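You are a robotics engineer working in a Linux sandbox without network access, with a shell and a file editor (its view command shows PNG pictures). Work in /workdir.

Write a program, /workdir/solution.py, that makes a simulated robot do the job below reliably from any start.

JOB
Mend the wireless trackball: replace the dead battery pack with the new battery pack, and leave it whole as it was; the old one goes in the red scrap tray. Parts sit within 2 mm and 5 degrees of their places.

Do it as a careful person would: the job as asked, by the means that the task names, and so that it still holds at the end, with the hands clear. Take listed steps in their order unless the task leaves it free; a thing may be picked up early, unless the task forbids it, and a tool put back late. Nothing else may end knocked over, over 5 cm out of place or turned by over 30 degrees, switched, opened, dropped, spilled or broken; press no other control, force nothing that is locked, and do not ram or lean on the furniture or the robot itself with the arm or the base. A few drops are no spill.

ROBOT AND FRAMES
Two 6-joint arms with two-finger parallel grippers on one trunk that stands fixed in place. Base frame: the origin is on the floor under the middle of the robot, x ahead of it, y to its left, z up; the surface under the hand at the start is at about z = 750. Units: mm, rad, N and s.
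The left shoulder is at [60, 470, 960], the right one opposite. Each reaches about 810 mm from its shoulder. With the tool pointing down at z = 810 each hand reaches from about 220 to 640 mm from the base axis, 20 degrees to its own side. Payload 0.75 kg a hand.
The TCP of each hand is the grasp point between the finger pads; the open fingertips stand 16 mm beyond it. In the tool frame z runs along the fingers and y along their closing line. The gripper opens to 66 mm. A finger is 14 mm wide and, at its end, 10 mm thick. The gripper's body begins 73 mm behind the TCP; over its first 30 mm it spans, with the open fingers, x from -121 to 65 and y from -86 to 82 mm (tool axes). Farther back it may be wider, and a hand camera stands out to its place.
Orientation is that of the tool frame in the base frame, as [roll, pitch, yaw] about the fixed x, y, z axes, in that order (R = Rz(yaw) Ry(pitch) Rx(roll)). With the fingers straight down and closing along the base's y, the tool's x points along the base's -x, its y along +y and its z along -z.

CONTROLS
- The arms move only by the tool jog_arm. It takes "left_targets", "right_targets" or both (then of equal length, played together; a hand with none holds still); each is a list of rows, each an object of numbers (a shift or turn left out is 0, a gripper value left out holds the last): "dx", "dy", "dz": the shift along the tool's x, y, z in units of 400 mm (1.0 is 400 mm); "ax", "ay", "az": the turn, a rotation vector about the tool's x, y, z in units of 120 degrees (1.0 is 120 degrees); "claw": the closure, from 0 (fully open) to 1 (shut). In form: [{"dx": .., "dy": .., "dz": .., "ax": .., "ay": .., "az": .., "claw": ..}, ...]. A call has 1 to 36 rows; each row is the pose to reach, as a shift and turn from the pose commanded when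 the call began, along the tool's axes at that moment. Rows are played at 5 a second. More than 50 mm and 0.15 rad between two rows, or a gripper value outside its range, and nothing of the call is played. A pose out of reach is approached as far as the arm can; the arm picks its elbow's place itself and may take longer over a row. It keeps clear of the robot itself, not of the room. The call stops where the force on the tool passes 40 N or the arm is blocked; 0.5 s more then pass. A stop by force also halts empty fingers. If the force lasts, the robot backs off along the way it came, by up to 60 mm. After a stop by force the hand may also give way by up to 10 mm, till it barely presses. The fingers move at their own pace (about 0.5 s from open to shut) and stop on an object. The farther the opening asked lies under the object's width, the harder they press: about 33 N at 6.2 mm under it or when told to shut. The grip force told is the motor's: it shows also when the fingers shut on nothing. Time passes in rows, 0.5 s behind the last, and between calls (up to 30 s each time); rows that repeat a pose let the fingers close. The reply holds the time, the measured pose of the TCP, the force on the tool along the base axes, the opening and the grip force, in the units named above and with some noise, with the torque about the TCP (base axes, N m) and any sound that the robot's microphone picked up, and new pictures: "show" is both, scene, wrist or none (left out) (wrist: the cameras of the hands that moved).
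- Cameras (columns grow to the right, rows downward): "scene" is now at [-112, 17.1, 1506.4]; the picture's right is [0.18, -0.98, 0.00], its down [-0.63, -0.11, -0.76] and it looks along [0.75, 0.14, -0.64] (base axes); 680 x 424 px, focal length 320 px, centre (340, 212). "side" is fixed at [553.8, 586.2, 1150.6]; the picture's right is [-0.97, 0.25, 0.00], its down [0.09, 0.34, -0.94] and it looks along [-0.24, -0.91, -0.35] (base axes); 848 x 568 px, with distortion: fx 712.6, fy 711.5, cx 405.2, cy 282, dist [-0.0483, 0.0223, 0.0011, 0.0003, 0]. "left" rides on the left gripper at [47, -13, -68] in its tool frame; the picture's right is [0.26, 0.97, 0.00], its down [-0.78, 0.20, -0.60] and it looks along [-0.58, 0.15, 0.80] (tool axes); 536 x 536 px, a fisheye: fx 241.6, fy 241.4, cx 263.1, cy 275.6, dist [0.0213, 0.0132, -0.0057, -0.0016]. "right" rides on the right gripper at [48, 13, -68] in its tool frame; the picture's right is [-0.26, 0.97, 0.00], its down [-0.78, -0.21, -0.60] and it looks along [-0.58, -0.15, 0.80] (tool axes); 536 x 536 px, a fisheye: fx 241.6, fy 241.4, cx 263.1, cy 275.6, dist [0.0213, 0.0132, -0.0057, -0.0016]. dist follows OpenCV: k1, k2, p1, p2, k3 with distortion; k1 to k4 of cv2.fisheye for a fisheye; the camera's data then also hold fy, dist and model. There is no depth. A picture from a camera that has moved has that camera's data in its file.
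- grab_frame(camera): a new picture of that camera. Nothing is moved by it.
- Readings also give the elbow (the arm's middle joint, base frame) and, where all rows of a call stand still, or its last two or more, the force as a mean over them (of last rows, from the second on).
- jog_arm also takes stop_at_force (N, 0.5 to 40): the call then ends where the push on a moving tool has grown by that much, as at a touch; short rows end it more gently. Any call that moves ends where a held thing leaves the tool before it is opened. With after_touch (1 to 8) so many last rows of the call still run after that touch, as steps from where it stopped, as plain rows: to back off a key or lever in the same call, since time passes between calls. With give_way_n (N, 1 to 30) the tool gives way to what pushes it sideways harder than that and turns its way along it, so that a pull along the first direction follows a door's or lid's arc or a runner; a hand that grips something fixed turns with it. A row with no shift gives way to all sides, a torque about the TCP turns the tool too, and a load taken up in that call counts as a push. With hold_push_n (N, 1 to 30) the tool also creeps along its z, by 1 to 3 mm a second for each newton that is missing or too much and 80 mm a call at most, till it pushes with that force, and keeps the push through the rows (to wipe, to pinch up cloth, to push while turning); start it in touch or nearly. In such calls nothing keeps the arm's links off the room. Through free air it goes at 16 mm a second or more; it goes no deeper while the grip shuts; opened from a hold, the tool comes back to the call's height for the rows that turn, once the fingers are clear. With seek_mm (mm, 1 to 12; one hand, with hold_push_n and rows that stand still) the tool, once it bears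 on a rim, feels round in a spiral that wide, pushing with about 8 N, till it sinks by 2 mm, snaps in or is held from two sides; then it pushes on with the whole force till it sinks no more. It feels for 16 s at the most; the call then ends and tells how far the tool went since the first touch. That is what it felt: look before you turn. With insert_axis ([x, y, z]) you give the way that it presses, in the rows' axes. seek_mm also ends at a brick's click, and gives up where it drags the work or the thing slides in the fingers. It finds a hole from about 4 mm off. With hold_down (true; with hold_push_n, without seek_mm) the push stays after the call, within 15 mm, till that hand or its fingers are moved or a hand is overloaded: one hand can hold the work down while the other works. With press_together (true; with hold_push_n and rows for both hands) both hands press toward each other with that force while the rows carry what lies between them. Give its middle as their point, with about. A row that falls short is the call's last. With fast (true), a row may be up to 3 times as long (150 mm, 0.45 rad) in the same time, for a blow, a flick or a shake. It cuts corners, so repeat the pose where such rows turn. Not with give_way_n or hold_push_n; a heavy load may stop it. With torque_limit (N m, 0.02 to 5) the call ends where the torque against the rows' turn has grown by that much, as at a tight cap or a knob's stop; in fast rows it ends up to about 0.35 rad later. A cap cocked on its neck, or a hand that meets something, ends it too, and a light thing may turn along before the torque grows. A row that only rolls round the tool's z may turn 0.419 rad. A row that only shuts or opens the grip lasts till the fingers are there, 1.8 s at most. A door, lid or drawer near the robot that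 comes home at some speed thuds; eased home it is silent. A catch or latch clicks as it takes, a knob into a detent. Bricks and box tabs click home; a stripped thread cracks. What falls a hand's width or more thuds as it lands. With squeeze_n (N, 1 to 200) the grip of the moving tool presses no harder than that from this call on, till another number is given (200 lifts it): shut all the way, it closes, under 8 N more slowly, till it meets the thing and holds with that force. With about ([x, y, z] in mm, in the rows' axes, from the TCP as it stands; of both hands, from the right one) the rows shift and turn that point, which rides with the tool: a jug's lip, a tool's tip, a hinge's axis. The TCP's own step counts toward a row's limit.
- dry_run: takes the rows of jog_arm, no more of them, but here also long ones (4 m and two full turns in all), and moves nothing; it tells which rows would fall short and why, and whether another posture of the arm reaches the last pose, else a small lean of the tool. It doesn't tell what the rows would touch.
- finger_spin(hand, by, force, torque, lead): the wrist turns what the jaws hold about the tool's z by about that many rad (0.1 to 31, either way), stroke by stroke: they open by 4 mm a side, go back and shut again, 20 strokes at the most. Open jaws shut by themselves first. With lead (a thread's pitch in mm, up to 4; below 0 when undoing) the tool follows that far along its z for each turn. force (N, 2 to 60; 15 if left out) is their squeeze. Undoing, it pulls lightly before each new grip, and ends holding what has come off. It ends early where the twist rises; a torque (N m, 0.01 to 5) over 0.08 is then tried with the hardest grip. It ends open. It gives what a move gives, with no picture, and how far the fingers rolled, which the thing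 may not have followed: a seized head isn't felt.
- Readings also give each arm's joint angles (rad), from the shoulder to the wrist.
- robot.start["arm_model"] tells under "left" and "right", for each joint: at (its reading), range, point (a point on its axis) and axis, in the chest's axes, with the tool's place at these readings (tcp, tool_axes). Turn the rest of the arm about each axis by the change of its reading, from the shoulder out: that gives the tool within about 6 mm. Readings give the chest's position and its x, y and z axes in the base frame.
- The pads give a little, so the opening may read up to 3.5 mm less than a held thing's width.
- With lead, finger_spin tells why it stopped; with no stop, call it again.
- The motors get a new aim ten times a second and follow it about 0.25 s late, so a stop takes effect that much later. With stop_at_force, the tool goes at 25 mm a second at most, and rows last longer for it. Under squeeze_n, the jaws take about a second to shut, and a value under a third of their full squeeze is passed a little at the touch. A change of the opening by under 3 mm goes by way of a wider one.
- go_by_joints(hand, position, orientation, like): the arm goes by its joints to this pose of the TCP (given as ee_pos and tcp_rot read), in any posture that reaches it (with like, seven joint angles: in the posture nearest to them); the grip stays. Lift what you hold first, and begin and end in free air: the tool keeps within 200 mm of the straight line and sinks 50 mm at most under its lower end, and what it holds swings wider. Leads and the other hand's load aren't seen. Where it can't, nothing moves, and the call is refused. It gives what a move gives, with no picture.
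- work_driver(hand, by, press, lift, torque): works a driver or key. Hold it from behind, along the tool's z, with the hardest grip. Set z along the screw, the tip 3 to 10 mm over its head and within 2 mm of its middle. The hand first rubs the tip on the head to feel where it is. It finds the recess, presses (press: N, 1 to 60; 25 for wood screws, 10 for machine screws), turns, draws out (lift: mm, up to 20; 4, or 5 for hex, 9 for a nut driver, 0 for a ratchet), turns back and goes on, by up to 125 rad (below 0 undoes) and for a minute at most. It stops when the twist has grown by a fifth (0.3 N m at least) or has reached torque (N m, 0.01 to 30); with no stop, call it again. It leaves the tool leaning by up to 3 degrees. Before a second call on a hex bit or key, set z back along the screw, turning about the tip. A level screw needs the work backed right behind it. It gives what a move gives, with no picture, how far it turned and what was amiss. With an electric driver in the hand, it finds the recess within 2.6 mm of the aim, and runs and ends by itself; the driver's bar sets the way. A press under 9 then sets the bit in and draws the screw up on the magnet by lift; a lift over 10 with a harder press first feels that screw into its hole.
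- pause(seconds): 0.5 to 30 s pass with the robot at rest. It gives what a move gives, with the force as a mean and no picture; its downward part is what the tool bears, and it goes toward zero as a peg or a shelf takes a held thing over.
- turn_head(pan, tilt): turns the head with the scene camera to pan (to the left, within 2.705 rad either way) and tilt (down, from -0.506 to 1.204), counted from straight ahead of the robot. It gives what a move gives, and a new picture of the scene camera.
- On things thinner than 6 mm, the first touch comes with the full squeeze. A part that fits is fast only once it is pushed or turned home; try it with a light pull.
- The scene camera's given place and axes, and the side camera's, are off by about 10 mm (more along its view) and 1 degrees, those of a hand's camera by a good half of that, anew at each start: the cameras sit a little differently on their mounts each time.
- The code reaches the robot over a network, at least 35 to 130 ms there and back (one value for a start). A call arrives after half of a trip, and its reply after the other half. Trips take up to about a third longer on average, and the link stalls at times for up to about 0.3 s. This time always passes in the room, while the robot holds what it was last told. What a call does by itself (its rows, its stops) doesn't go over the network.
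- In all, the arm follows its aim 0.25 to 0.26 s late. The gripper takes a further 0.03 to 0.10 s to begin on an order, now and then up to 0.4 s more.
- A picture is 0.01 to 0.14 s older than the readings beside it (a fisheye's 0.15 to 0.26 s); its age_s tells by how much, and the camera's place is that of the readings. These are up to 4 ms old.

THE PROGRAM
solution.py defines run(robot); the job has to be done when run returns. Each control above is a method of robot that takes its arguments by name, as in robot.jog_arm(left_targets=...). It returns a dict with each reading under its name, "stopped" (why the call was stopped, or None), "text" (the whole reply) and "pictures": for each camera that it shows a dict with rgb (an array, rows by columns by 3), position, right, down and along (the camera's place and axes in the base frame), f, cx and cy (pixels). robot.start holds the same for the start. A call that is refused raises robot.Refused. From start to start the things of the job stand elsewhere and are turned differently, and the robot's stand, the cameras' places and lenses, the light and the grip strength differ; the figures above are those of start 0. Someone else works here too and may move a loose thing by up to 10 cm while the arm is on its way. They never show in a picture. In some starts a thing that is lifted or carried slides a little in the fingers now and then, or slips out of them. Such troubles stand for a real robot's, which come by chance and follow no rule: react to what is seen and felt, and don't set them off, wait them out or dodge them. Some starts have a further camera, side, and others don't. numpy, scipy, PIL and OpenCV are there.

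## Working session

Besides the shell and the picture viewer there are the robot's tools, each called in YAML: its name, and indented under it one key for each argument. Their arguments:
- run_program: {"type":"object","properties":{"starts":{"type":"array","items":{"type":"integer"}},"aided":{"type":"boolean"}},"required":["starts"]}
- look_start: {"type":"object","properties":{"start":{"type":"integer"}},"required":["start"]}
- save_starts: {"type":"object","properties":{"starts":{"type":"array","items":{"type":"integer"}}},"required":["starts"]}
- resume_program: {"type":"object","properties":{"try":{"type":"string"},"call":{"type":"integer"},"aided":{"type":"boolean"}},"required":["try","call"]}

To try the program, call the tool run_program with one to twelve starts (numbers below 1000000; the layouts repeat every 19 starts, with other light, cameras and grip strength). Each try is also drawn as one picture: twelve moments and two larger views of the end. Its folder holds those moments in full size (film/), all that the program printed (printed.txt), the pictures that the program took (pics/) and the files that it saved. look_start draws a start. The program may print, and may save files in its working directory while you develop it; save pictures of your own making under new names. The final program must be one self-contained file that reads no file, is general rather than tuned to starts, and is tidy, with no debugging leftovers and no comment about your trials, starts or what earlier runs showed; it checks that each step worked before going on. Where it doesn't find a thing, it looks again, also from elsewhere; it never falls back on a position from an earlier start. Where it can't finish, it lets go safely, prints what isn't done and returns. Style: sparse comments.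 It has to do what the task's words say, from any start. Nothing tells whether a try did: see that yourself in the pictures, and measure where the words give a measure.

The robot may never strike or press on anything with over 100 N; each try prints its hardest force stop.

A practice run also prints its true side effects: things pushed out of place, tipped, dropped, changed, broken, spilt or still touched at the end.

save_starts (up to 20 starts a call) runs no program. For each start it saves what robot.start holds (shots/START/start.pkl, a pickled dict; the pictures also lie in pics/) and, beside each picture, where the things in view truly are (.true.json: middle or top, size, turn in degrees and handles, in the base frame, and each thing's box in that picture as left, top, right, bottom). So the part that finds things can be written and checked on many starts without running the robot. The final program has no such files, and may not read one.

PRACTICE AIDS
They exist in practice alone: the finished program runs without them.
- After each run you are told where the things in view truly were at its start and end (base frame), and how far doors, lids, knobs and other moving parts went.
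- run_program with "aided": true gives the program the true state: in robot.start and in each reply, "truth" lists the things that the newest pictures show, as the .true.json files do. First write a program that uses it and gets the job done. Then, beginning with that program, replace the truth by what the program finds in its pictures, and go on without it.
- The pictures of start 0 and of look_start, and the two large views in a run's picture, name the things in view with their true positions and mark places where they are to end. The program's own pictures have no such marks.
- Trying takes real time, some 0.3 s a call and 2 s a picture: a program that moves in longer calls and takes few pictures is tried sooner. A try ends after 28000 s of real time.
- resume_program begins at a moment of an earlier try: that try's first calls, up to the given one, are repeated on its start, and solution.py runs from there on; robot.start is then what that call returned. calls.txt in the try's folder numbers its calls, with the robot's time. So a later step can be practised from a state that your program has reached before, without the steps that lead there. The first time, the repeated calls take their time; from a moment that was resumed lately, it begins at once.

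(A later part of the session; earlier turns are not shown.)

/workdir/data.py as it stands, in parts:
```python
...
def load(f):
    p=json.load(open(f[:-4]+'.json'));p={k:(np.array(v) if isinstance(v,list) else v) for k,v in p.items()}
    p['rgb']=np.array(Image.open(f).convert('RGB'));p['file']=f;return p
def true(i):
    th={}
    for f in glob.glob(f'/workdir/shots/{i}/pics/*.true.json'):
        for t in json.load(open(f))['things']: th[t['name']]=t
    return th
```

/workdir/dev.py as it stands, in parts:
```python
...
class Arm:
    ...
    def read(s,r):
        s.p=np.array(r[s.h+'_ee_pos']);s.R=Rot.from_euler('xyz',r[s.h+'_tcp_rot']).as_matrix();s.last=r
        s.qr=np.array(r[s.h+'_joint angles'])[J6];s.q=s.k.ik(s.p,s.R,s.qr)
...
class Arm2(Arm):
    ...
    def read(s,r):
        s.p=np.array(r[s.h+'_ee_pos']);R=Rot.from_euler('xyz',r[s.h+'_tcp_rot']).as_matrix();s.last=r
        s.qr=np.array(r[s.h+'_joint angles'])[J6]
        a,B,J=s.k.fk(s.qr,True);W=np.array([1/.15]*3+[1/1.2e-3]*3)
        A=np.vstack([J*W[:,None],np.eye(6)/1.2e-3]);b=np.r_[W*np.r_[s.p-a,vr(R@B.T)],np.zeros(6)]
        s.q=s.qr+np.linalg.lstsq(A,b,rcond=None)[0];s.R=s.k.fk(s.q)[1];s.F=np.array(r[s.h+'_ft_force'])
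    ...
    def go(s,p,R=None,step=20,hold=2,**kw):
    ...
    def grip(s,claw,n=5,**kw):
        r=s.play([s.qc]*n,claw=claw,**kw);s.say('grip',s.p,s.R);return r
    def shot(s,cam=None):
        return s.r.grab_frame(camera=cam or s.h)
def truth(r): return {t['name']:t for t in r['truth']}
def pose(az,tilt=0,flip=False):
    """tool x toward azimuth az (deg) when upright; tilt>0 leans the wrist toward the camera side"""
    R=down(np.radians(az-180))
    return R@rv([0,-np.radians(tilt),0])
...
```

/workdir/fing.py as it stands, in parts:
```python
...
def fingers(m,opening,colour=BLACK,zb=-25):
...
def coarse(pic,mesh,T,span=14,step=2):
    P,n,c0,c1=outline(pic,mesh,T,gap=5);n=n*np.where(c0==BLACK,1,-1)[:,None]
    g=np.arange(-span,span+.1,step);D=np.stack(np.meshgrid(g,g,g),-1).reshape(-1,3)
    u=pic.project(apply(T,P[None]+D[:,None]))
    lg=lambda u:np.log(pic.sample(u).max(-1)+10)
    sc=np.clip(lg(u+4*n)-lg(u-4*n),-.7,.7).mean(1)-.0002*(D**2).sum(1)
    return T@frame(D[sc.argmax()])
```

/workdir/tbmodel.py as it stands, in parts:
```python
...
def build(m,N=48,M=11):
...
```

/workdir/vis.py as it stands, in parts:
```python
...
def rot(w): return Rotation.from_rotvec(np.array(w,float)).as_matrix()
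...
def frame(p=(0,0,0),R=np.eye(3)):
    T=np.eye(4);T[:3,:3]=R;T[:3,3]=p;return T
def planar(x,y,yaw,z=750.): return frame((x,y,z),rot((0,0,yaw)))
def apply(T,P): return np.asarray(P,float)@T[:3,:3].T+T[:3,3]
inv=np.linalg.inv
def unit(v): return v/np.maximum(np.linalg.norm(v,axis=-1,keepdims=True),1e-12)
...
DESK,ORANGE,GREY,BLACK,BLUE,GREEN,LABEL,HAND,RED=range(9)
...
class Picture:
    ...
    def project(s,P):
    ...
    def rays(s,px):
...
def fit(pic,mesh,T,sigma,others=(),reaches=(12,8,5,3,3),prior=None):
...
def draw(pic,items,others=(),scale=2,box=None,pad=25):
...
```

```bash
cd /workdir; cat vis.py; cat tbmodel.py; cat fing.py
```

```text
import numpy as np, cv2
from scipy.spatial.transform import Rotation
from scipy import ndimage
np.set_printoptions(precision=2,suppress=True,linewidth=200)
def rot(w): return Rotation.from_rotvec(np.array(w,float)).as_matrix()
def rotvec(R): return Rotation.from_matrix(R[:3,:3]).as_rotvec()
def frame(p=(0,0,0),R=np.eye(3)):
    T=np.eye(4);T[:3,:3]=R;T[:3,3]=p;return T
def planar(x,y,yaw,z=750.): return frame((x,y,z),rot((0,0,yaw)))
def apply(T,P): return np.asarray(P,float)@T[:3,:3].T+T[:3,3]
inv=np.linalg.inv
def unit(v): return v/np.maximum(np.linalg.norm(v,axis=-1,keepdims=True),1e-12)
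def twist(x): return frame(x[:3],rot(x[3:]))
def untwist(T): return np.r_[T[:3,3],rotvec(T)]

DESK,ORANGE,GREY,BLACK,BLUE,GREEN,LABEL,HAND,RED=range(9)
TINT=np.array([[0,0,0],[.05,-.65,-1.65],[-.15,-.07,-.02],[-1.3,-1.2,-1.15],[-1.6,-1.1,-.05],[-1.5,-.6,-1.2],[-.05,.2,.1],[-1.4,-1.3,-1.3],[-.45,-1.6,-1.55]])

class Picture:
    def __init__(s,d):
        s.rgb=d['rgb'];s.img=d['rgb'].astype(np.float32)
        s.f=np.array([d['f'],d.get('fy',d['f'])]);s.c=np.array([d['cx'],d['cy']])-.5
        s.model=d.get('model');s.k=np.array(d.get('dist',[0]*5))
        s.T=frame(d['position'],Rotation.from_matrix(np.array([d['right'],d['down'],d['along']]).T).as_matrix())
    def bend(s,t):
        return t*np.polyval(np.r_[s.k[3::-1],1],t*t)
    def project(s,P):
        if s.model=='fisheye':
            r=np.maximum(np.hypot(P[...,0],P[...,1]),1e-9)
            return P[...,:2]*(s.bend(np.arctan2(r,P[...,2]))/r)[...,None]*s.f+s.c
        u=P[...,:2]/np.maximum(P[...,2:],1e-3)
        if s.model=='radial':
            k=s.k;x,y=u[...,0],u[...,1];r=x*x+y*y;g=1+k[0]*r+k[1]*r*r
            u=np.stack([x*g+2*k[2]*x*y+k[3]*(r+2*x*x),y*g+k[2]*(r+2*y*y)+2*k[3]*x*y],-1)
        return u*s.f+s.c
    def rays(s,px):
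        u=(np.asarray(px,float)-s.c)/s.f
        if s.model=='radial':
            v=u.copy()
            for _ in range(5): v+=u-(s.project(np.concatenate([v,np.ones_like(v[...,:1])],-1))-s.c)/s.f
            u=v
        if s.model!='fisheye': return unit(np.concatenate([u,np.ones_like(u[...,:1])],-1))
        r=np.maximum(np.linalg.norm(u,axis=-1,keepdims=True),1e-9);t=np.minimum(r,1.4)
        for _ in range(5): t=np.minimum(t+r-s.bend(t),1.5)
        return np.concatenate([u/r*np.sin(t),np.cos(t)],-1)
    def on_level(s,px,z,T=None):
        T=s.T if T is None else T;d=s.rays(px)@T[:3,:3].T
        return T[:3,3]+d*((z-T[2,3])/np.minimum(d[...,2:],-1e-3))
    def sample(s,px):
        return cv2.remap(s.img,px.astype(np.float32),None,cv2.INTER_LINEAR)
    def inside(s,px):
        h,w=s.rgb.shape[:2]
        ok=(px[...,0]>2)&(px[...,0]<w-3)&(px[...,1]>2)&(px[...,1]<h-3)
        if s.model=='fisheye': ok&=np.linalg.norm(px-s.c,axis=-1)<.49*w
        return ok

class Mesh:
    """Made of grids of points (rows x columns x 3), each with a colour per cell."""
    def __init__(s,*grids):
        V,F,L=[],[],[];n=0
        for G,colour in grids:
            i=n+np.arange(G.shape[0]*G.shape[1]).reshape(G.shape[:2]);n+=i.size
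            a,b,c,d=i[:-1,:-1],i[:-1,1:],i[1:,1:],i[1:,:-1]
            V.append(G.reshape(-1,3));F+=[np.stack(t,-1).reshape(-1,3) for t in ((a,b,c),(a,c,d))]
            L+=[np.broadcast_to(colour,a.shape).ravel()]*2
        s.V=np.vstack(V);F=np.vstack(F);L=np.concatenate(L)
        _,first,same=np.unique(np.round(s.V,3)+0.,axis=0,return_index=True,return_inverse=True)
        F=first[same.ravel()][F];ok=(F!=np.roll(F,1,1)).all(1);s.F,s.L=F[ok],L[ok]
        E=np.sort(np.stack([s.F,np.roll(s.F,-1,1)],-1).reshape(-1,2),1)
        s.E,one,which=np.unique(E,axis=0,return_index=True,return_inverse=True)
        two=one.copy();two[which.ravel()]=np.arange(len(E));s.sides=np.stack([one,two],1)//3

def cast(scene,rays):
    """Colour and distance of what each ray meets first."""
    far=np.full(len(rays),1e4);colour=np.full(len(rays),DESK);r=rays.astype(np.float32)
    for mesh,T in scene:
        a,b,c=apply(T,mesh.V)[mesh.F].transpose(1,0,2)
        N=np.cross(b-a,c-a);d=(N*a).sum(1);k=np.flatnonzero(d<0);a,b,c=a[k],b[k],c[k]
        hit=np.ones((len(r),len(k)),bool)
        for p,q in ((a,b),(b,c),(c,a)): hit&=r@unit(np.cross(p,q)).T.astype(np.float32)<=1e-7
        i,j=np.nonzero(hit);t=d[k[j]]/np.minimum((rays[i]*N[k[j]]).sum(1),-1e-9)
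        np.minimum.at(far,i,t);first=t<=far[i];colour[i[first]]=mesh.L[k[j[first]]]
    return colour,far

def outline(pic,mesh,T,others=(),gap=2.5,full=False):
    """Visible colour borders of a mesh at T (camera frame): model points, image normals, the two colours."""
    V=apply(T,mesh.V);a,b,c=V[mesh.F].transpose(1,0,2)
    front=((np.cross(b-a,c-a)*a).sum(1)<0)[mesh.sides];L=mesh.L[mesh.sides]
    E=mesh.E[front.any(1)&((front[:,0]!=front[:,1])|(L[:,0]!=L[:,1])|(mesh.sides[:,0]==mesh.sides[:,1]))]
    px=pic.project(V);run=np.cumsum(np.minimum(np.linalg.norm(px[E[:,0]]-px[E[:,1]],axis=1),150)+1e-6)
    at=np.interp(np.arange(gap/2,run[-1],gap),np.r_[0,run],np.arange(len(E)+1));E=E[at.astype(int)];t=(at%1)[:,None]
    P=V[E[:,0]]*(1-t)+V[E[:,1]]*t;u=pic.project(P)
    n=unit(pic.project(P+1e-3*(V[E[:,1]]-V[E[:,0]]))-u)[:,::-1]*[1,-1]
    colour,far=cast([(mesh,T),*others],pic.rays(np.vstack([u+k*n for k in (-2,-.15,.15,2)])))
    colour,far=colour.reshape(4,-1),far.reshape(4,-1)
    ok=(colour[1]!=colour[2])&(colour[0]==colour[1])&(colour[3]==colour[2])&(colour!=HAND).all(0)
    ok&=(far[1:3].min(0)>np.linalg.norm(P,axis=1)-5)&pic.inside(u)
    out=apply(inv(T),P[ok]),n[ok],colour[1][ok],colour[2][ok]
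    return out+(E[ok],t[ok]) if full else out

WEIGH=(np.eye(3)-1/3)+.12/3
def match(pic,u,n,c0,c1,reach):
    """Along each normal, the offset of the step from colour c0 to c1, and how well it fits."""
    t=np.arange(-reach-3,reach+3.1,.5);px=u[:,None]+t[None,:,None]*n[:,None]
    side=n[:,None,::-1]*[1,-1]
    raw=(pic.sample(px)+pic.sample(px+.8*side)+pic.sample(px-.8*side))/3
    lg=np.log(raw+6);want=TINT[c1]-TINT[c0]
    m=ndimage.uniform_filter1d(lg,3,1);step=m[:,8:]-m[:,:-8];step=step[:,2:-2];tt=t[6:-6]
    w=want@WEIGH;size=(w*want).sum(1)[:,None]
    along=(step*w[:,None]).sum(2)/size
    rest=step-along[...,None]*want[:,None]
    off=np.sqrt(((rest@WEIGH)*rest).sum(2)/(size+.01))
    score=np.minimum(along,1.6-.6*along)-.7*off
    score=np.where(pic.inside(px[:,:-12])&pic.inside(px[:,12:]),score,-1)
    j=(np.minimum(score,.7+.3*score)-.15*np.abs(tt)/reach).argmax(1);i=np.arange(len(u))
    win=raw[i[:,None],j[:,None]+np.arange(13)];lo,hi=win[:,:3].mean(1),win[:,-3:].mean(1)
    d=hi-lo;mix=((win-lo[:,None])*d[:,None]).sum(2)/((d*d).sum(1)[:,None]+1)
    fine=(.5-np.clip(mix[:,2:-2],0,1)).sum(1)*.5
    good=np.clip((score[i,j]-.15)/.3,0,1)*np.clip(np.linalg.norm(d,axis=1)/60,.1,1)
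    return tt[j]+fine,good

def slopes(pic,T,P,n):
    """Pixel shift along n for a twist of the model in its own frame."""
    C=apply(T,P);u=pic.project(C)
    g=np.stack([((pic.project(C+.01*T[:3,k])-u)*n).sum(1)/.01 for k in range(3)],1)
    return u,np.hstack([g,np.cross(P,g)])

def fit(pic,mesh,T,sigma,others=(),reaches=(12,8,5,3,3),prior=None):
    prior=T if prior is None else prior;W=np.diag(1/np.array(sigma,float)**2)
    for reach in reaches:
        P,n,c0,c1=outline(pic,mesh,T,others)
        if len(P)<12: return T,0,W,0
        u,_=slopes(pic,T,P,n);d,good=match(pic,u,n,c0,c1,reach);goal=(u*n).sum(1)+d
        for scale in np.array([.5,.35,.25,.2])*reach:
            u,J=slopes(pic,T,P,n);r=goal-(u*n).sum(1);w=good/(1+(r/scale)**2)**2/(1+scale**2)
            H=J.T@(J*w[:,None]);T=T@twist(np.linalg.solve(H+W,J.T@(w*r)-W@untwist(inv(prior)@T)))
    ok=(np.abs(r)<1.2)&(good>.1)
    return T,ok.mean(),H,np.sqrt((r[ok]**2).mean()) if ok.any() else 9

def draw(pic,items,others=(),scale=2,box=None,pad=25):
    pts=[]
    for mesh,T in items:
        P,n,c0,c1=outline(pic,mesh,T,[*others,*[i for i in items if i[0] is not mesh]]);u=pic.project(apply(T,P))
        d,good=match(pic,u,n,c0,c1,3);pts.append((u,d,good,n))
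    U=np.vstack([p[0] for p in pts])
    if box is None:
        c=(U.min(0)+U.max(0))/2;h=(U.max(0)-U.min(0)).max()/2+pad;box=(c[0]-h,c[1]-h,2*h)
    S=int(200*scale);k=S/box[2]
    M=np.array([[k,0,-k*box[0]],[0,k,-k*box[1]]]);im=cv2.warpAffine(pic.rgb,M,(S,S),flags=cv2.INTER_CUBIC)
    for u,d,good,n in pts:
        for a,e,g in zip(u,d,good):
            cv2.circle(im,tuple(int(round(v*16)) for v in M@[*a,1]),14,(0,255,0) if g>.1 and abs(e)<1 else (255,0,255),-1,cv2.LINE_AA,4)
    return im
from vis import *
from scipy.interpolate import CubicSpline
P0=dict(a=29,t1=0,t2=0,t3=0,t4=0,nf=3.5,nr=2.6,z0=10,h0=26,h1=29,h2=29,h3=28,h4=25,h5=20,h6=16,p=3,q=2.5,pr=0,pf=0,qr=0,qf=0,ys=0,yb=30,zb=27,rb=17,ch=1.5,zc=2,br=61,bf=61)
def foot(m,th,rho=1.):
    c,s=np.cos(th),np.sin(th);n=np.where(s>0,m['nf'],m['nr'])
    k=rho/(abs(c)**n+abs(s)**n)**(1/n);v=k*s
    return k*c*m['a']*(1+np.polyval([m['t4'],m['t3'],m['t2'],m['t1'],0],v)),m['ys']+v*np.where(s>0,m['bf']-m['ys'],m['br']+m['ys'])
def height(m,y): return CubicSpline(np.linspace(-61,61,7),[m['h%d'%i] for i in range(7)])(y)
def dome(m,th,ph):
    s=np.sin(th);p=m['p']+np.where(s>0,m['pf'],m['pr'])*s*s;q=m['q']+np.where(s>0,m['qf'],m['qr'])*s*s
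    a,b=np.cos(ph),np.sin(ph);k=np.ones(np.broadcast(th,ph).shape)
    for _ in range(12): k=k/((k*abs(a))**p+(k*b)**q)**(2/(p+q))
    x,y=foot(m,th,k*a);return np.stack([x,y,m['z0']+height(m,y)*k*b],-1)
def build(m,N=48,M=11):
    th=np.linspace(0,2*np.pi,N+1)[None];ph=np.linspace(0,np.pi/2,M)[:,None]
    D=dome(m,th,ph);x,y=foot(m,th[0]);nrm=unit(np.stack([np.gradient(y),-np.gradient(x)],1));nrm[-1]=nrm[0]=[1,0]
    rings=[np.c_[x-nrm[:,0]*m['ch'],y-nrm[:,1]*m['ch'],0*x],np.c_[x,y,0*x+m['zc']]]
    G=np.concatenate([rings,D]);col=np.where(np.arange(N)<N//2,GREY,ORANGE)[None].repeat(len(G)-1,0);col[:2]=BLACK
    from scipy.interpolate import griddata
    fine=dome(m,np.linspace(0,np.pi,60)[None],np.linspace(0,np.pi/2,30)[:,None]).reshape(-1,3)
    A=np.linspace(0,2*np.pi,33);e=np.linspace(-.4,1.2,60)[:,None];c=np.array([0,m['yb'],m['zb']])
    S=lambda e:c+m['rb']*np.stack([np.cos(e)*np.cos(A),np.cos(e)*np.sin(A),np.sin(e)+0*A],-1)
    low=m.get('r0',.2)+m.get('r1',-.3)*np.sin(A)+m.get('r2',0)*np.cos(2*A)
    B=S(low+(np.pi/2-low)*np.linspace(0,1,8)[:,None])
    return Mesh((G,col),(B,BLUE))
P0.update(r0=.25,r1=-.3,r2=0)
from vis import *
F0=dict(x0=-5.5,x1=5.5,t0=1.,zt=16,x2=-18,x3=19,d=3.3,t1=17,d0=0,xa=0,xb=0)
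def loop(*pts): return np.array([*pts,pts[0]],float)
def fingers(m,opening,colour=BLACK,zb=-25):
    gs=[]
    for s in (1,-1):
        w=opening/2
        a=loop((m['x1'],w+m['d0'],m['zt']),(m['x1']+m['xa'],w+m['d0']+m['t0'],m['zt']),(m['x0'],w+m['d0']+m['t0'],m['zt']),(m['x0'],w+m['d0'],m['zt']))
        b=loop((m['x3'],w+m['d'],zb),(m['x3']+m['xb'],w+m['t1'],zb),(m['x2'],w+m['t1'],zb),(m['x2'],w+m['d'],zb))
        c=b+(b-a)*.6
        G=np.array([c,b,a,a*0+a[:4].mean(0)])*[1,s,1]
        gs.append((G[:,::s],np.array([[HAND],[colour],[colour]])))
    return Mesh(*gs)
def coarse(pic,mesh,T,span=14,step=2):
    P,n,c0,c1=outline(pic,mesh,T,gap=5);n=n*np.where(c0==BLACK,1,-1)[:,None]
    g=np.arange(-span,span+.1,step);D=np.stack(np.meshgrid(g,g,g),-1).reshape(-1,3)
    u=pic.project(apply(T,P[None]+D[:,None]))
    lg=lambda u:np.log(pic.sample(u).max(-1)+10)
    sc=np.clip(lg(u+4*n)-lg(u-4*n),-.7,.7).mean(1)-.0002*(D**2).sum(1)
    return T@frame(D[sc.argmax()])
```

```bash
cd /workdir; cat fit1.py; cat data.py; cat solution.py; cat mont.py; cat ba.py
```

```text
from tbmodel import *
from data import *
from mont import mont
import pickle,time
mesh=build(P0)
files=sorted(glob.glob('runs/007_start2/pics/0*_[lr]*t.png'))[2:]+['runs/002_start2/pics/005_right.png','runs/004_start2/pics/012_right.png']
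views=[(f,true(2)['wireless trackball']) for f in files]+[(f'shots/{i}/pics/000_side.png',true(i)['wireless trackball']) for i in range(19)]
out=[];ims=[]
for f,t in views:
    pic=Picture(load(f));W=planar(*t['centre'][:2],np.radians(t['yaw']));T=inv(pic.T)@W
    lg=np.log(pic.img+6);om=(lg[...,0]-lg[...,2]>1.1)&(lg[...,0]-lg[...,1]<1.05)&(pic.img[...,0]>70)
    n,lab,st,cen=cv2.connectedComponentsWithStats(om.astype(np.uint8));u=pic.project(apply(T,[0,-28,25]))
    k=max(range(1,n),key=lambda k:st[k,4]/(20+np.linalg.norm(cen[k]-u))**2)
    a=unit(apply(T,[0,-27,24]));b=unit(pic.rays(np.argwhere(lab==k)[:,::-1]).mean(0))
    T=frame(R=rot(np.cross(a,b)))@T
    t0=time.time()
    T,q,H,rms=fit(pic,mesh,T,[30,30,15,.06,.06,.2],reaches=(20,14,10,8,5,5))
    print(f,round(q,2),round(rms,2),round(time.time()-t0,2))
    out.append((f,T));ims.append(draw(pic,[(mesh,T)],scale=1.1))
pickle.dump(out,open('views.pkl','wb'));mont(ims,'v/a.png',8)
import json,glob,numpy as np
from PIL import Image
def load(f):
    p=json.load(open(f[:-4]+'.json'));p={k:(np.array(v) if isinstance(v,list) else v) for k,v in p.items()}
    p['rgb']=np.array(Image.open(f).convert('RGB'));p['file']=f;return p
def true(i):
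    th={}
    for f in glob.glob(f'/workdir/shots/{i}/pics/*.true.json'):
        for t in json.load(open(f))['things']: th[t['name']]=t
    return th
import sys; sys.path.insert(0,'/workdir')
from dev import *
def run(robot):
    L=Arm2(robot,'left');A=Arm2(robot,'right')
    T=truth(robot.start)
    c=np.array(T['wireless trackball']['centre']);c[2]=790
    L.go([250,400,1050],step=40)
    for H,sg in ((A,-1),(L,1)):
        for az,tilt,off,h in [(180,0,-10,45),(180,50,0,55),(180-sg*45,55,0,50),(180-sg*90,55,0,50),(180-sg*90,25,0,50),(180-sg*110,0,0,50),(180+sg*45,0,0,50),(180+sg*100,0,0,50),(180+sg*160,-10,-10,50)]:
            R=pose(az,tilt);d=np.array([np.cos(np.radians(az)),np.sin(np.radians(az)),0])
            if H.jgo(c+[0,0,h]+d*off-[15,0,0],R) is not None: H.shot()
        H.jgo(np.array([250,sg*400,1050]),down(0))
import sys
from PIL import Image, ImageDraw
def mont(files,out,cols=3,crop=None,scale=1.0):
    ims=[]
    for f in files:
        im=Image.open(f).convert('RGB') if isinstance(f,str) else Image.fromarray(f)
        if crop: im=im.crop(crop)
        if scale!=1: im=im.resize((int(im.width*scale),int(im.height*scale)),Image.BICUBIC)
        if isinstance(f,str): ImageDraw.Draw(im).text((3,3),f.split('/')[-1],fill=(255,255,0))
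        ims.append(im)
    w=max(i.width for i in ims);h=max(i.height for i in ims)
    W=Image.new('RGB',(w*min(cols,len(ims)),h*((len(ims)+cols-1)//cols)))
    for j,im in enumerate(ims): W.paste(im,(j%cols*w,j//cols*h))
    W.save(out)
if __name__=='__main__':
    import argparse
    a=argparse.ArgumentParser();a.add_argument('f',nargs='+');a.add_argument('-o',default='v/a.png');a.add_argument('-c',type=int,default=3);a.add_argument('-s',type=float,default=1);a.add_argument('-k',default=None)
    a=a.parse_args();mont(a.f,a.o,a.c,tuple(map(int,a.k.split(','))) if a.k else None,a.s)
from vis import *
import pickle
def bundle(build,m,sig,views,reaches,others=lambda i:(),verbose=True):
    """views: list of [pic,T,prior T,sigma]"""
    keys=list(sig);m0=dict(m);m=dict(m);S=np.array([sig[k] for k in keys])
    for reach in reaches:
        mesh=build(m);dV=np.stack([(build({**m,k:m[k]+1e-4}).V-mesh.V)/1e-4 for k in keys],-1)
        A=np.diag(1/S**2);b=-np.array([m[k]-m0[k] for k in keys])/S**2;st=[];back=[]
        for i,v in enumerate(views):
            pic,T,Tp,sg=v
            P,n,c0,c1,E,t=outline(pic,mesh,T,others(i),full=True);u,J=slopes(pic,T,P,n)
            r,good=match(pic,u,n,c0,c1,reach);sc=reach*.3
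            w=good/(1+(r/sc)**2)**2/(1+sc*sc)
            D=dV[E[:,0]]*(1-t[...,None])+dV[E[:,1]]*t[...,None];K=np.einsum('ni,nik->nk',J[:,:3],D)
            W=np.diag(1/np.array(sg,float)**2);H=J.T@(J*w[:,None])+W;B=J.T@(K*w[:,None]);g=J.T@(w*r)-W@untwist(inv(Tp)@T)
            A+=K.T@(K*w[:,None])-B.T@np.linalg.solve(H,B);b+=K.T@(w*r)-B.T@np.linalg.solve(H,g);back.append((H,B,g))
            ok=(abs(r)<1.2)&(good>.1);st.append((ok.mean(),np.sqrt((r[ok]**2).mean())))
        x=np.linalg.solve(A,b)
        for k,d in zip(keys,x): m[k]+=d
        for v,(H,B,g) in zip(views,back): v[1]=v[1]@twist(np.linalg.solve(H,g-B@x))
    if verbose: print(np.round(np.mean(st,0),3));print({k:(round(float(m[k]),3),round(float(s),3)) for k,s in zip(keys,np.sqrt(np.diag(inv(A))))})
    return m
```

```bash
cd /workdir; cat fit3.py; ls runs; python3 -c "
from data import *
for i in range(19):
    t=true(i)
    print(i,[(k[:14],np.round(v.get('centre',v.get('top',[0,0,0]))).astype(int).tolist(),round(v.get('yaw',0))) for k,v in t.items() if any(s in k for s in ('trackball','pack','tray'))])
print(true(2))
"
```

```text
from fing import *
from ba import *
from data import *
from mont import mont
views=[];names=[]
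for i in range(19):
    s=pickle.load(open(f'shots/{i}/start.pkl','rb'))
    for h in ('left','right'):
        pic=Picture(s['pictures'][h]);tool=frame(s[h+'_ee_pos'],Rotation.from_euler('xyz',s[h+'_tcp_rot']).as_matrix())
        T=inv(pic.T)@tool
        T1,q,H,rms=fit(pic,fingers(F0,66),coarse(pic,fingers(F0,66),T),[5,5,5,.01,.01,.01],reaches=(8,5,5),prior=T)
        views.append([pic,T1,T,[4,4,4,.006,.006,.006]])
m=bundle(lambda m:fingers(m,66),F0,dict(x0=2,x1=2,t0=1,zt=.01,x2=5,x3=5,d=2,t1=5,d0=.01,xa=.3,xb=3),views,[5,4,3,3,2,2,2,2])
mesh=fingers(m,66)
D=np.array([np.r_[inv(v[1])[:3,3]-inv(v[2])[:3,3],np.degrees(untwist(inv(v[2])@v[1])[3:])] for v in views]);print(D.mean(0),D.std(0),abs(D).max(0));print(D[4:6])
print([round(fit(v[0],mesh,v[1],v[3],reaches=(2,),prior=v[2])[1],2) for v in views])
for k in (0,1): print(np.mean([inv(v[2]) for v in views[k::2]],0)[:3].round(4).tolist())
mont([draw(v[0],[(mesh,v[1])],scale=2.2,box=(70,130,400))[50:290] for v in views[:16]],'v/a.png',4)
002_start2
003_start2
003_start3
004_start2
005_start2
006_start2
007_start2
0 [('wireless track', [549, -113, 772], -59), ('new battery pa', [437, -136, 757], 165), ('red scrap tray', [484, 47, 754], -1), ('scrap tray', [484, 47, 760], -1)]
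1 [('wireless track', [448, 42, 772], -95), ('new battery pa', [335, 37, 757], -126), ('red scrap tray', [390, -135, 754], -90), ('scrap tray', [390, -135, 760], -90)]
2 [('wireless track', [401, 5, 772], -91), ('new battery pa', [318, 109, 757], -27), ('red scrap tray', [390, -135, 754], -90), ('scrap tray', [390, -135, 760], -90)]
3 [('wireless track', [383, 10, 772], -124), ('new battery pa', [392, 152, 757], 169), ('red scrap tray', [390, -135, 754], -90), ('scrap tray', [390, -135, 760], -90)]
4 [('wireless track', [450, -55, 772], -88), ('new battery pa', [397, 98, 757], 83), ('red scrap tray', [440, -185, 754], -90), ('scrap tray', [440, -185, 760], -90)]
5 [('wireless track', [481, -56, 772], -88), ('new battery pa', [518, 12, 757], -159), ('red scrap tray', [440, -185, 754], -90), ('scrap tray', [440, -185, 760], -90)]
6 [('wireless track', [395, 40, 772], -93), ('new battery pa', [322, 136, 757], -139), ('red scrap tray', [332, -86, 754], -21), ('scrap tray', [332, -86, 760], -21)]
7 [('wireless track', [378, -26, 772], -116), ('new battery pa', [398, 65, 757], 44), ('red scrap tray', [355, -184, 754], -40), ('scrap tray', [355, -184, 760], -40)]
8 [('wireless track', [439, -1, 772], -91), ('new battery pa', [467, 143, 757], 2), ('red scrap tray', [390, -135, 754], -90), ('scrap tray', [390, -135, 760], -90)]
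9 [('wireless track', [411, -33, 772], -100), ('new battery pa', [349, 63, 757], -125), ('red scrap tray', [390, -135, 754], -90), ('scrap tray', [390, -135, 760], -90)]
10 [('wireless track', [346, -65, 772], -131), ('new battery pa', [231, -43, 757], -88), ('red scrap tray', [290, -185, 754], -90), ('scrap tray', [290, -185, 760], -90)]
11 [('wireless track', [326, -31, 772], -54), ('new battery pa', [303, 225, 757], -38), ('red scrap tray', [267, 99, 754], 3), ('scrap tray', [267, 99, 760], 3)]
12 [('wireless track', [297, 78, 772], -96), ('new battery pa', [413, -62, 757], 47), ('red scrap tray', [290, -135, 754], -90), ('scrap tray', [290, -135, 760], -90)]
13 [('wireless track', [406, -59, 772], -104), ('new battery pa', [269, -28, 757], 163), ('red scrap tray', [340, -185, 754], -90), ('scrap tray', [340, -185, 760], -90)]
14 [('wireless track', [420, -36, 772], -96), ('new battery pa', [431, 93, 757], -172), ('red scrap tray', [288, -97, 754], -177), ('scrap tray', [288, -97, 760], -177)]
15 [('wireless track', [373, 33, 772], -110), ('new battery pa', [305, 207, 757], 49), ('red scrap tray', [340, -135, 754], -90), ('scrap tray', [340, -135, 760], -90)]
16 [('wireless track', [384, 119, 772], -38), ('new battery pa', [323, 6, 757], 60), ('red scrap tray', [298, -100, 754], 10), ('scrap tray', [298, -100, 760], 10)]
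17 [('wireless track', [453, 62, 772], -82), ('new battery pa', [358, -76, 757], -7), ('red scrap tray', [351, -182, 754], 9), ('scrap tray', [351, -182, 760], 9)]
18 [('wireless track', [448, 96, 772], -15), ('new battery pa', [536, -37, 757], -53), ('red scrap tray', [460, -195, 754], 19), ('scrap tray', [460, -195, 760], 19)]
{'wireless trackball': {'name': 'wireless trackball', 'centre': [401.0, 5.0, 772.0], 'size': [58.0, 122.0, 44.0], 'yaw': -91.0, 'tilt': 0, 'foot_top_z': [750.0, 794.0], 'box': [176, 188, 207, 260]}, 'new battery pack': {'name': 'new battery pack', 'centre': [318.0, 109.0, 757.0], 'size': [24.0, 34.0, 14.0], 'yaw': -27.0, 'tilt': 0, 'foot_top_z': [750.0, 764.0], 'box': [246, 180, 272, 207]}, 'palm cover': {'name': 'palm cover', 'centre': [370.0, 6.0, 775.0], 'size': [58.0, 61.0, 29.0], 'yaw': -91.0, 'tilt': 0, 'foot_top_z': [760.0, 789.0], 'box': [166, 189, 206, 235]}, 'red scrap tray': {'name': 'red scrap tray', 'top': [390.0, -135.0, 754.0], 'size': [76.0, 90.0], 'yaw': -90.0}, 'scrap tray': {'name': 'scrap tray', 'centre': [390.0, -135.0, 760.0], 'size': [85.0, 100.0, 20.0], 'yaw': -90.0, 'tilt': 0, 'foot_top_z': [750.0, 770.0], 'box': [83, 165, 140, 238]}, 'instruction card': {'name': 'instruction card', 'centre': [432.0, -303.0, 751.0], 'size': [140.0, 170.0, 2.0], 'yaw': -91.0, 'tilt': 0, 'foot_top_z': [750.0, 751.0], 'box': [13, 144, 92, 255]}, 'lid': {'name': 'lid', 'centre': [670.0, 45.0, 960.0], 'size': [32.0, 32.0, 13.0], 'yaw': -90.0, 'tilt': 0, 'foot_top_z': [953.0, 966.0], 'box': [160, 409, 180, 423]}, 'cross screwdriver': {'name': 'cross screwdriver', 'centre': [575.0, -265.0, 765.0], 'size': [204.0, 34.0, 31.0], 'yaw': -76.0, 'tilt': 0, 'foot_top_z': [750.0, 781.0], 'handles': [[561.0, -210.0, 765.0]]}, 'game case': {'name': 'game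 case', 'centre': [650.0, -80.0, 757.0], 'size': [135.0, 170.0, 14.0], 'yaw': -95.0, 'tilt': 0, 'foot_top_z': [750.0, 764.0], 'box': [158, 293, 173, 333]}, 'water bottle': {'name': 'water bottle', 'centre': [670.0, 45.0, 856.0], 'size': [64.0, 64.0, 213.0], 'yaw': -90.0, 'tilt': 0, 'foot_top_z': [750.0, 963.0], 'box': [154, 323, 210, 417]}, 'mug': {'name': 'mug', 'centre': [610.0, 145.0, 797.0], 'size': [116.0, 78.0, 95.0], 'yaw': -150.0, 'tilt': 0, 'foot_top_z': [750.0, 845.0], 'handles': [[564.0, 118.0, 805.0]], 'box': [216, 320, 258, 377]}}
```

View /workdir/start0/pics/000_side.png

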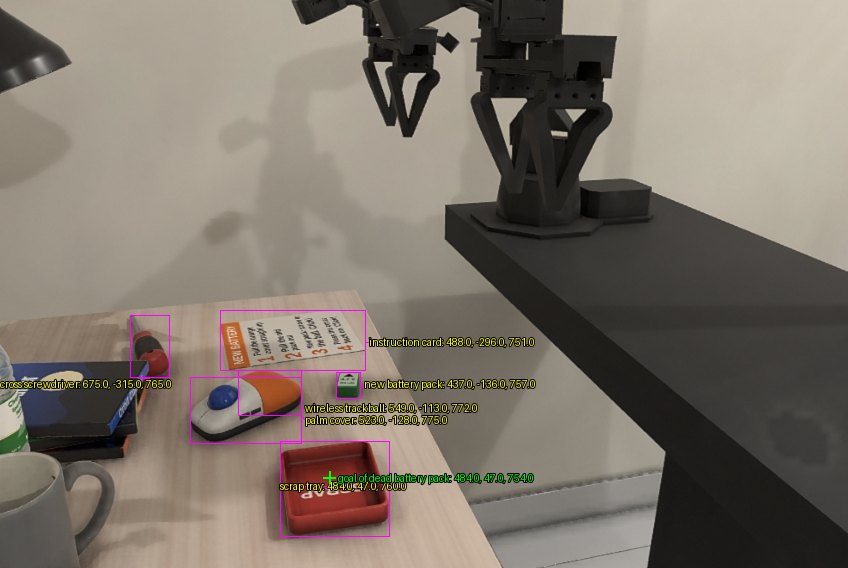

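look_start:
  start: 2

```text
clock: 0.0
left_ee_pos: [272.3, 99.6, 1058.7]
left_tcp_rot: [3.131, -0.009, 3.14]
left_ft_force: [0.1, 0.0, 0.0]
left_moment: [0.02, 0.0, 0.01]
left_opening: 65.9
left_gripper_force: 0.1
left_joint angles: [1.049, 0.243, 0.0, 1.255, 0.003, 1.656, 1.047]
left_elbow: [124.9, 358.7, 1236.0]
right_ee_pos: [334.8, -114.9, 1043.7]
right_tcp_rot: [-3.133, -0.009, -3.14]
right_ft_force: [-0.5, -0.5, -0.2]
right_moment: [0.0, 0.0, 0.02]
right_opening: 65.8
right_gripper_force: 0.0
right_joint angles: [0.911, 0.325, 0.0, 1.187, 0.002, 1.642, 0.909]
right_elbow: [154.4, -349.2, 1225.2]
chest position: [0.1, -0.0, 959.9]
chest axes: [[1.0, -0.0002, 0.0], [0.0002, 1.0, 0.0], [0.0, 0.0, 1.0]]
head pan, tilt: [0.19, 1.019]
pictures: runs/008_start2/pics/000_scene.png, runs/008_start2/pics/000_right.png, runs/008_start2/pics/000_left.png, runs/008_start2/pics/000_side.png
```

View /workdir/runs/008_start2/pics/000_side.png

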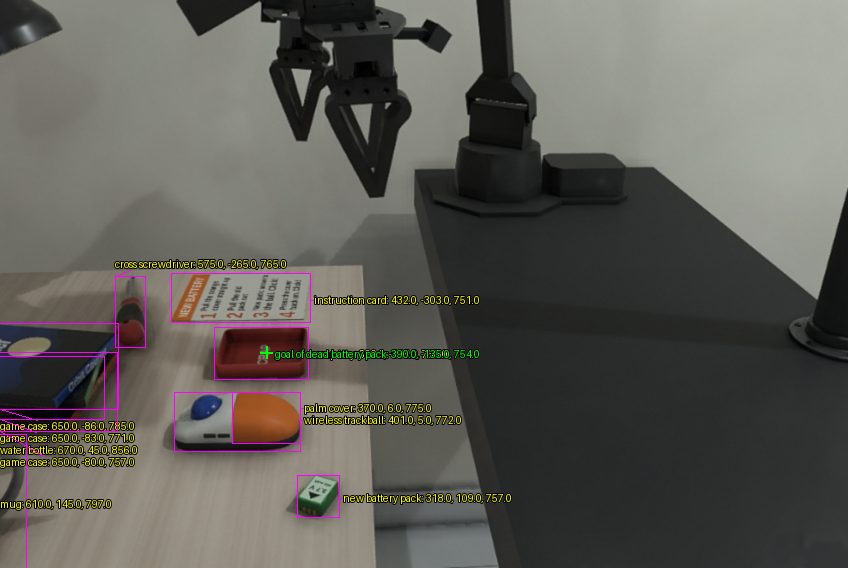

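```bash
cd /workdir; python3 mont.py runs/007_start2/pics/0*_[lr]*t.png -c 5 -s 0.55 -o v/a.png; cat runs/007_start2/log_right.txt | head -30
```

```text
  7.0 go r p [397.5   7.8 837.3] err [1.5 2.8 2.3] [ 0.5 -0.1 -0.1] F [ 8.2 11.3 -1.6] open 65.8 0.1  
 12.7 go r p [386.8   3.8 846.6] err [ 0.8 -1.2  1.6] [ 0.1 -0.4 -0.1] F [ 0.6 -0.2  1.7] open 65.8 0.1  
 23.0 go r p [386.9   4.8 842.9] err [ 0.9 -0.2  2.9] [-0.2 -0.4  0.2] F [-0.5 -0.6  2.6] open 65.8 0.0  
 29.2 go r p [387.2   4.4 841.1] err [ 1.2 -0.6  1.1] [ 0.  -0.  -0.2] F [1.9 1.  3.3] open 65.8 0.1  
 34.9 go r p [384.9   4.3 840. ] err [-1.1 -0.7  0. ] [-0.3  0.3  0.3] F [-2.1 -3.1  0.6] open 65.8 0.0  
 38.9 go r p [386.1   5.4 840.2] err [0.1 0.4 0.2] [-0.1 -0.1  0.1] F [ 6.8  9.1 -2.5] open 65.8 0.2  
 49.8 go r p [387.2   4.4 838.2] err [ 1.2 -0.6 -1.8] [-0.3 -0.1 -0.2] F [-2.  -2.8  0.6] open 65.8 0.0  
 54.8 go r p [386.7   5.1 842.4] err [0.7 0.1 2.4] [-0.1 -0.1 -0.1] F [ 4.2  5.6 -2. ] open 65.8 0.0  
 73.5 go r p [376.9   1.6 841.5] err [0.3 0.  1.5] [-0.1 -0.2  0.2] F [ 6.2  9.4 -0.8] open 65.8 0.0  
 84.7 go r p [ 249.8 -400.2 1051.3] err [-0.2 -0.2  1.3] [ 0.7 -0.5 -0.1] F [-2.9 -1.4 -3.3] open 65.8 0.0  
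```

View /workdir/v/a.png

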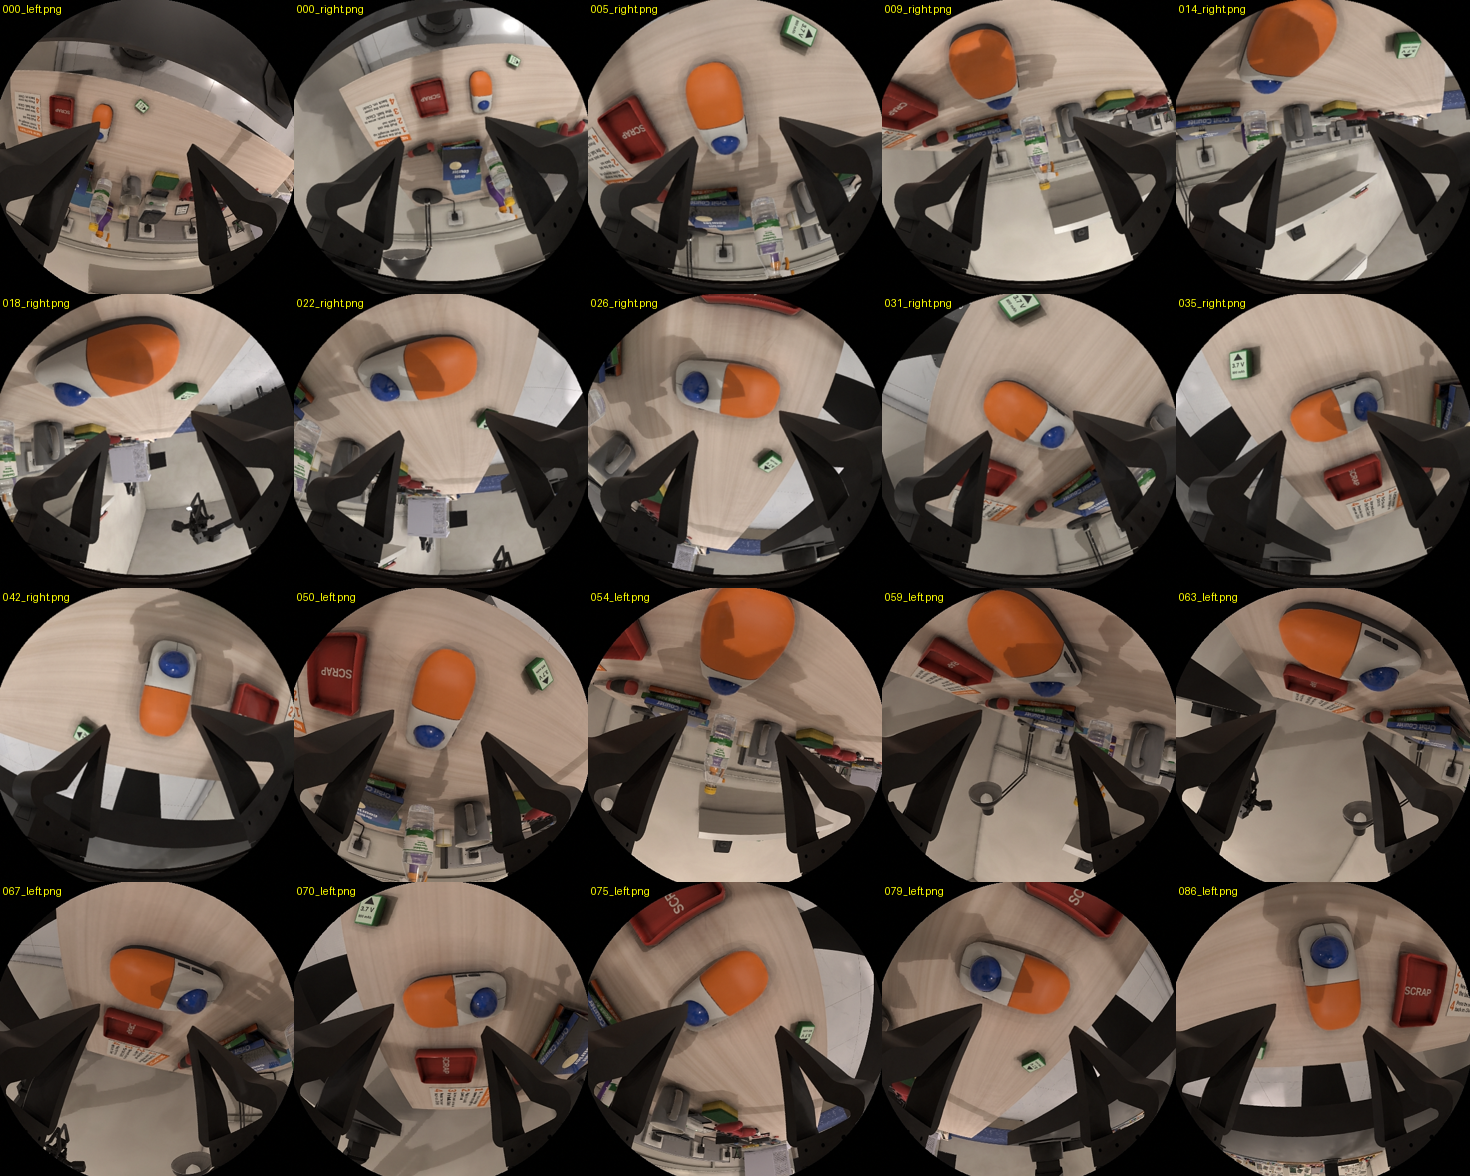

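```bash
cd /workdir; python3 - <<'E'
import re
s=open('fing.py').read()
s=s.replace("F0=dict(x0=-5.5,x1=5.5,t0=1.,zt=16,x2=-18,x3=19,d=3.3,t1=17,d0=0,xa=0,xb=0)","F0=dict(x0=-2.375,x1=7.561,t0=2.066,zt=16,x2=-16.876,x3=16.702,d=3.887,t1=19.228,d0=0,xa=-.159,xb=-.827)")
open('fing.py','w').write(s)
E
cat > eye.py <<'E'
from dev import *
from vis import *
import tbmodel,fing,pickle
from PIL import Image
M1=pickle.load(open('/workdir/m1.pkl','rb'))[0]
TB=tbmodel.build(M1)
NOM={'left':frame((47.7,-12.6,-68.3),Rotation.from_matrix([[.2558,-.7755,-.5772],[.9667,.2054,.1525],[0,-.597,.8023]]).as_matrix()),
     'right':frame((47.7,12.6,-67.5),Rotation.from_matrix([[-.2561,-.7754,-.5772],[.9666,-.2053,-.1532],[0,-.5972,.8021]]).as_matrix())}
class Hand(Arm2):
    n=0
    def calib(s,d):
        pic=Picture(d);T=inv(NOM[s.h]);m=fing.fingers(fing.F0,66)
        s.CT,q,H,rms=fit(pic,m,fing.coarse(pic,m,T,18),[5,5,5,.006,.006,.006],reaches=(8,5,5,3),prior=T)
        print('calib',s.h,inv(s.CT)[:3,3],q,rms,file=s.f)
    @property
    def T(s): return frame(s.p,s.R)
    def look(s):
        r=s.shot();s.pic=Picture(r['pictures'][s.h]);s.cam=s.T@inv(s.CT);return s.pic
    def occl(s): return [(fing.fingers(fing.F0,s.last[s.h+'_opening'],HAND),s.CT)]
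    def findtb(s,W,blob=True):
        pic=s.look();T=inv(s.cam)@W
        if blob:
            lg=np.log(pic.img+6);om=(lg[...,2]-lg[...,0]>.7)&(pic.img[...,2]>40)
            n,lab,st,cen=cv2.connectedComponentsWithStats(om.astype(np.uint8));u=pic.project(apply(T,[0,27.7,37]))
            k=max(range(1,n),key=lambda k:min(st[k,4],2500)/(20+np.linalg.norm(cen[k]-u))**2)
            a=unit(apply(T,[0,27.7,35]));b=unit(pic.rays(np.argwhere(lab==k)[:,::-1]).mean(0))
            T=frame(R=rot(np.cross(a,b)))@T
        T,q,H,rms=fit(pic,TB,T,[30,30,15,.06,.06,.2],s.occl(),reaches=(20,14,10,8,5,5,3,3))
        Hand.n+=1;Image.fromarray(draw(pic,[(TB,T)],s.occl())).save('fit%02d.png'%Hand.n)
        W=s.cam@T;print('tb',W[:3,3],np.degrees(Rotation.from_matrix(W[:3,:3]).as_euler('xyz')),round(q,2),round(rms,2),'tool in tb',(inv(W)@s.T)[:3,3],file=s.f,flush=True)
        return W
    def to(s,T,**kw): return s.go(T[:3,3],T[:3,:3],**kw)
    def jto(s,T,**kw): return s.jgo(T[:3,3],T[:3,:3],**kw)
def rel(p,az,tilt=0): return frame(p,pose(az,tilt))
E
cat > solution.py <<'E'
import sys; sys.path.insert(0,'/workdir')
from eye import *
def run(robot):
    B=Hand(robot,'left');A=Hand(robot,'right')
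    for H in (A,B): H.calib(robot.start['pictures'][H.h])
    t=truth(robot.start)['wireless trackball']
    W=planar(*t['centre'][:2],np.radians(t['yaw']))
    B.go([250,400,1050],step=40)
    A.jto(W@rel((0,-20,100),-90));W=A.findtb(W)
    A.to(W@rel((0,-20,62),-90));W=A.findtb(W,False)
    A.to(W@rel((0,-20,62),-90))
    A.to(W@rel((0,-20,31),-90),step=10);W=A.findtb(W,False)
    A.grip(1,squeeze_n=25);W=A.findtb(W,False)
    G=inv(W)@A.T
    W2=frame((0,0,8))@W;A.to(W2@G,step=5)
    W2=frame(W2[:3,3],rot((0,0,np.pi/2))@W2[:3,:3]);A.to(W2@G);A.findtb(W2,False)
    W2=frame((0,0,-9))@W2;A.to(W2@G,step=3);A.grip(0)
    A.to(W2@rel((0,-20,90),-90));W=A.findtb(W2)
    A.jto(W@rel((0,-40,110),90,-10));W=A.findtb(W)
    WB=planar(*t['centre'][:2],np.radians(t['yaw']+90))
    B.jto(WB@rel((0,90,110),90,55));WB=B.findtb(WB)
    B.to(WB@rel((0,50,75),90,55));WB=B.findtb(WB)
    robot.grab_frame(camera='side')
    pickle.dump((W,WB,[(H.CT,H.cp,H.cR,H.qc) for H in (A,B)]),open('/workdir/state1.pkl','wb'))
E
```

```text
(no output)
```

run_program:
  starts: [2]
  aided: true

```text
start 2: the program crashed; ended at 29 s after 17 calls; force stops 0; side effects: none; picture: runs/009_start2/film.png
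truly, at the start (base frame, mm): wireless trackball middle [401.0, 5.0, 772.0], turned -91.0 degrees; new battery pack middle [318.0, 109.0, 757.0], turned -27.0 degrees; palm cover middle [370.0, 6.0, 775.0], turned -91.0 degrees; red scrap tray top [390.0, -135.0, 754.0], turned -90.0 degrees; scrap tray middle [390.0, -135.0, 760.0], turned -90.0 degrees; instruction card middle [432.0, -303.0, 751.0], turned -91.0 degrees; lid middle [670.0, 45.0, 960.0], turned -90.0 degrees; cross screwdriver middle [575.0, -265.0, 765.0], turned -76.0 degrees; game case middle [650.0, -86.0, 785.0], turned -101.0 degrees; game case middle [650.0, -83.0, 771.0], turned -84.0 degrees; water bottle middle [670.0, 45.0, 856.0], turned -90.0 degrees; game case middle [650.0, -80.0, 757.0], turned -95.0 degrees; mug middle [610.0, 145.0, 797.0], turned -150.0 degrees
truly, at the end (base frame, mm): wireless trackball middle [398.0, 9.0, 772.0], turned 1.0 degrees; new battery pack middle [318.0, 109.0, 757.0], turned -27.0 degrees; palm cover middle [399.0, -22.0, 775.0], turned 1.0 degrees; red scrap tray top [390.0, -135.0, 754.0], turned -90.0 degrees; scrap tray middle [390.0, -135.0, 760.0], turned -90.0 degrees; game case middle [650.0, -83.0, 771.0], turned -84.0 degrees; game case middle [650.0, -80.0, 757.0], turned -95.0 degrees; game case middle [650.0, -86.0, 785.0], turned -101.0 degrees; mug middle [610.0, 145.0, 797.0], turned -150.0 degrees; water bottle middle [670.0, 45.0, 856.0], turned -90.0 degrees; instruction card middle [432.0, -303.0, 751.0], turned -91.0 degrees; cross screwdriver middle [575.0, -265.0, 765.0], turned -76.0 degrees; lid middle [670.0, 45.0, 960.0], turned -90.0 degrees; sponge middle [568.0, 275.0, 766.0]; top pedestal drawer middle [593.0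, -80.0, 503.0], slid to 0.0 (shut 0.0, open 455.0); screen cleaner spray bottle middle [830.0, 70.0, 862.0], turned -110.0 degrees
truly, parts that move: top pedestal drawer slides from 0 (shut) to 455 (open) mm: 0 at the start, 0 to 0 on the way, 0 at the end
Traceback (most recent call last):
  File "solution.py", line 18, in run
    A.to(W2@rel((0,-20,90),-90));W=A.findtb(W2)
    ~~~~^^^^^^^^^^^^^^^^^^^^^^^^
  File "/workdir/eye.py", line 32, in to
    def to(s,T,**kw): return s.go(T[:3,3],T[:3,:3],**kw)
                             ~~~~^^^^^^^^^^^^^^^^^^^^^^^
  File "/workdir/dev.py", line 83, in go
    r=s.play(qs+[qs[-1]]*hold,**kw)
  File "/workdir/dev.py", line 72, in play
    r=s.r.jog_arm(**{s.h+'_targets':rows},**kw)
Refused: row 1 steps farther than a row can; nothing moved
```

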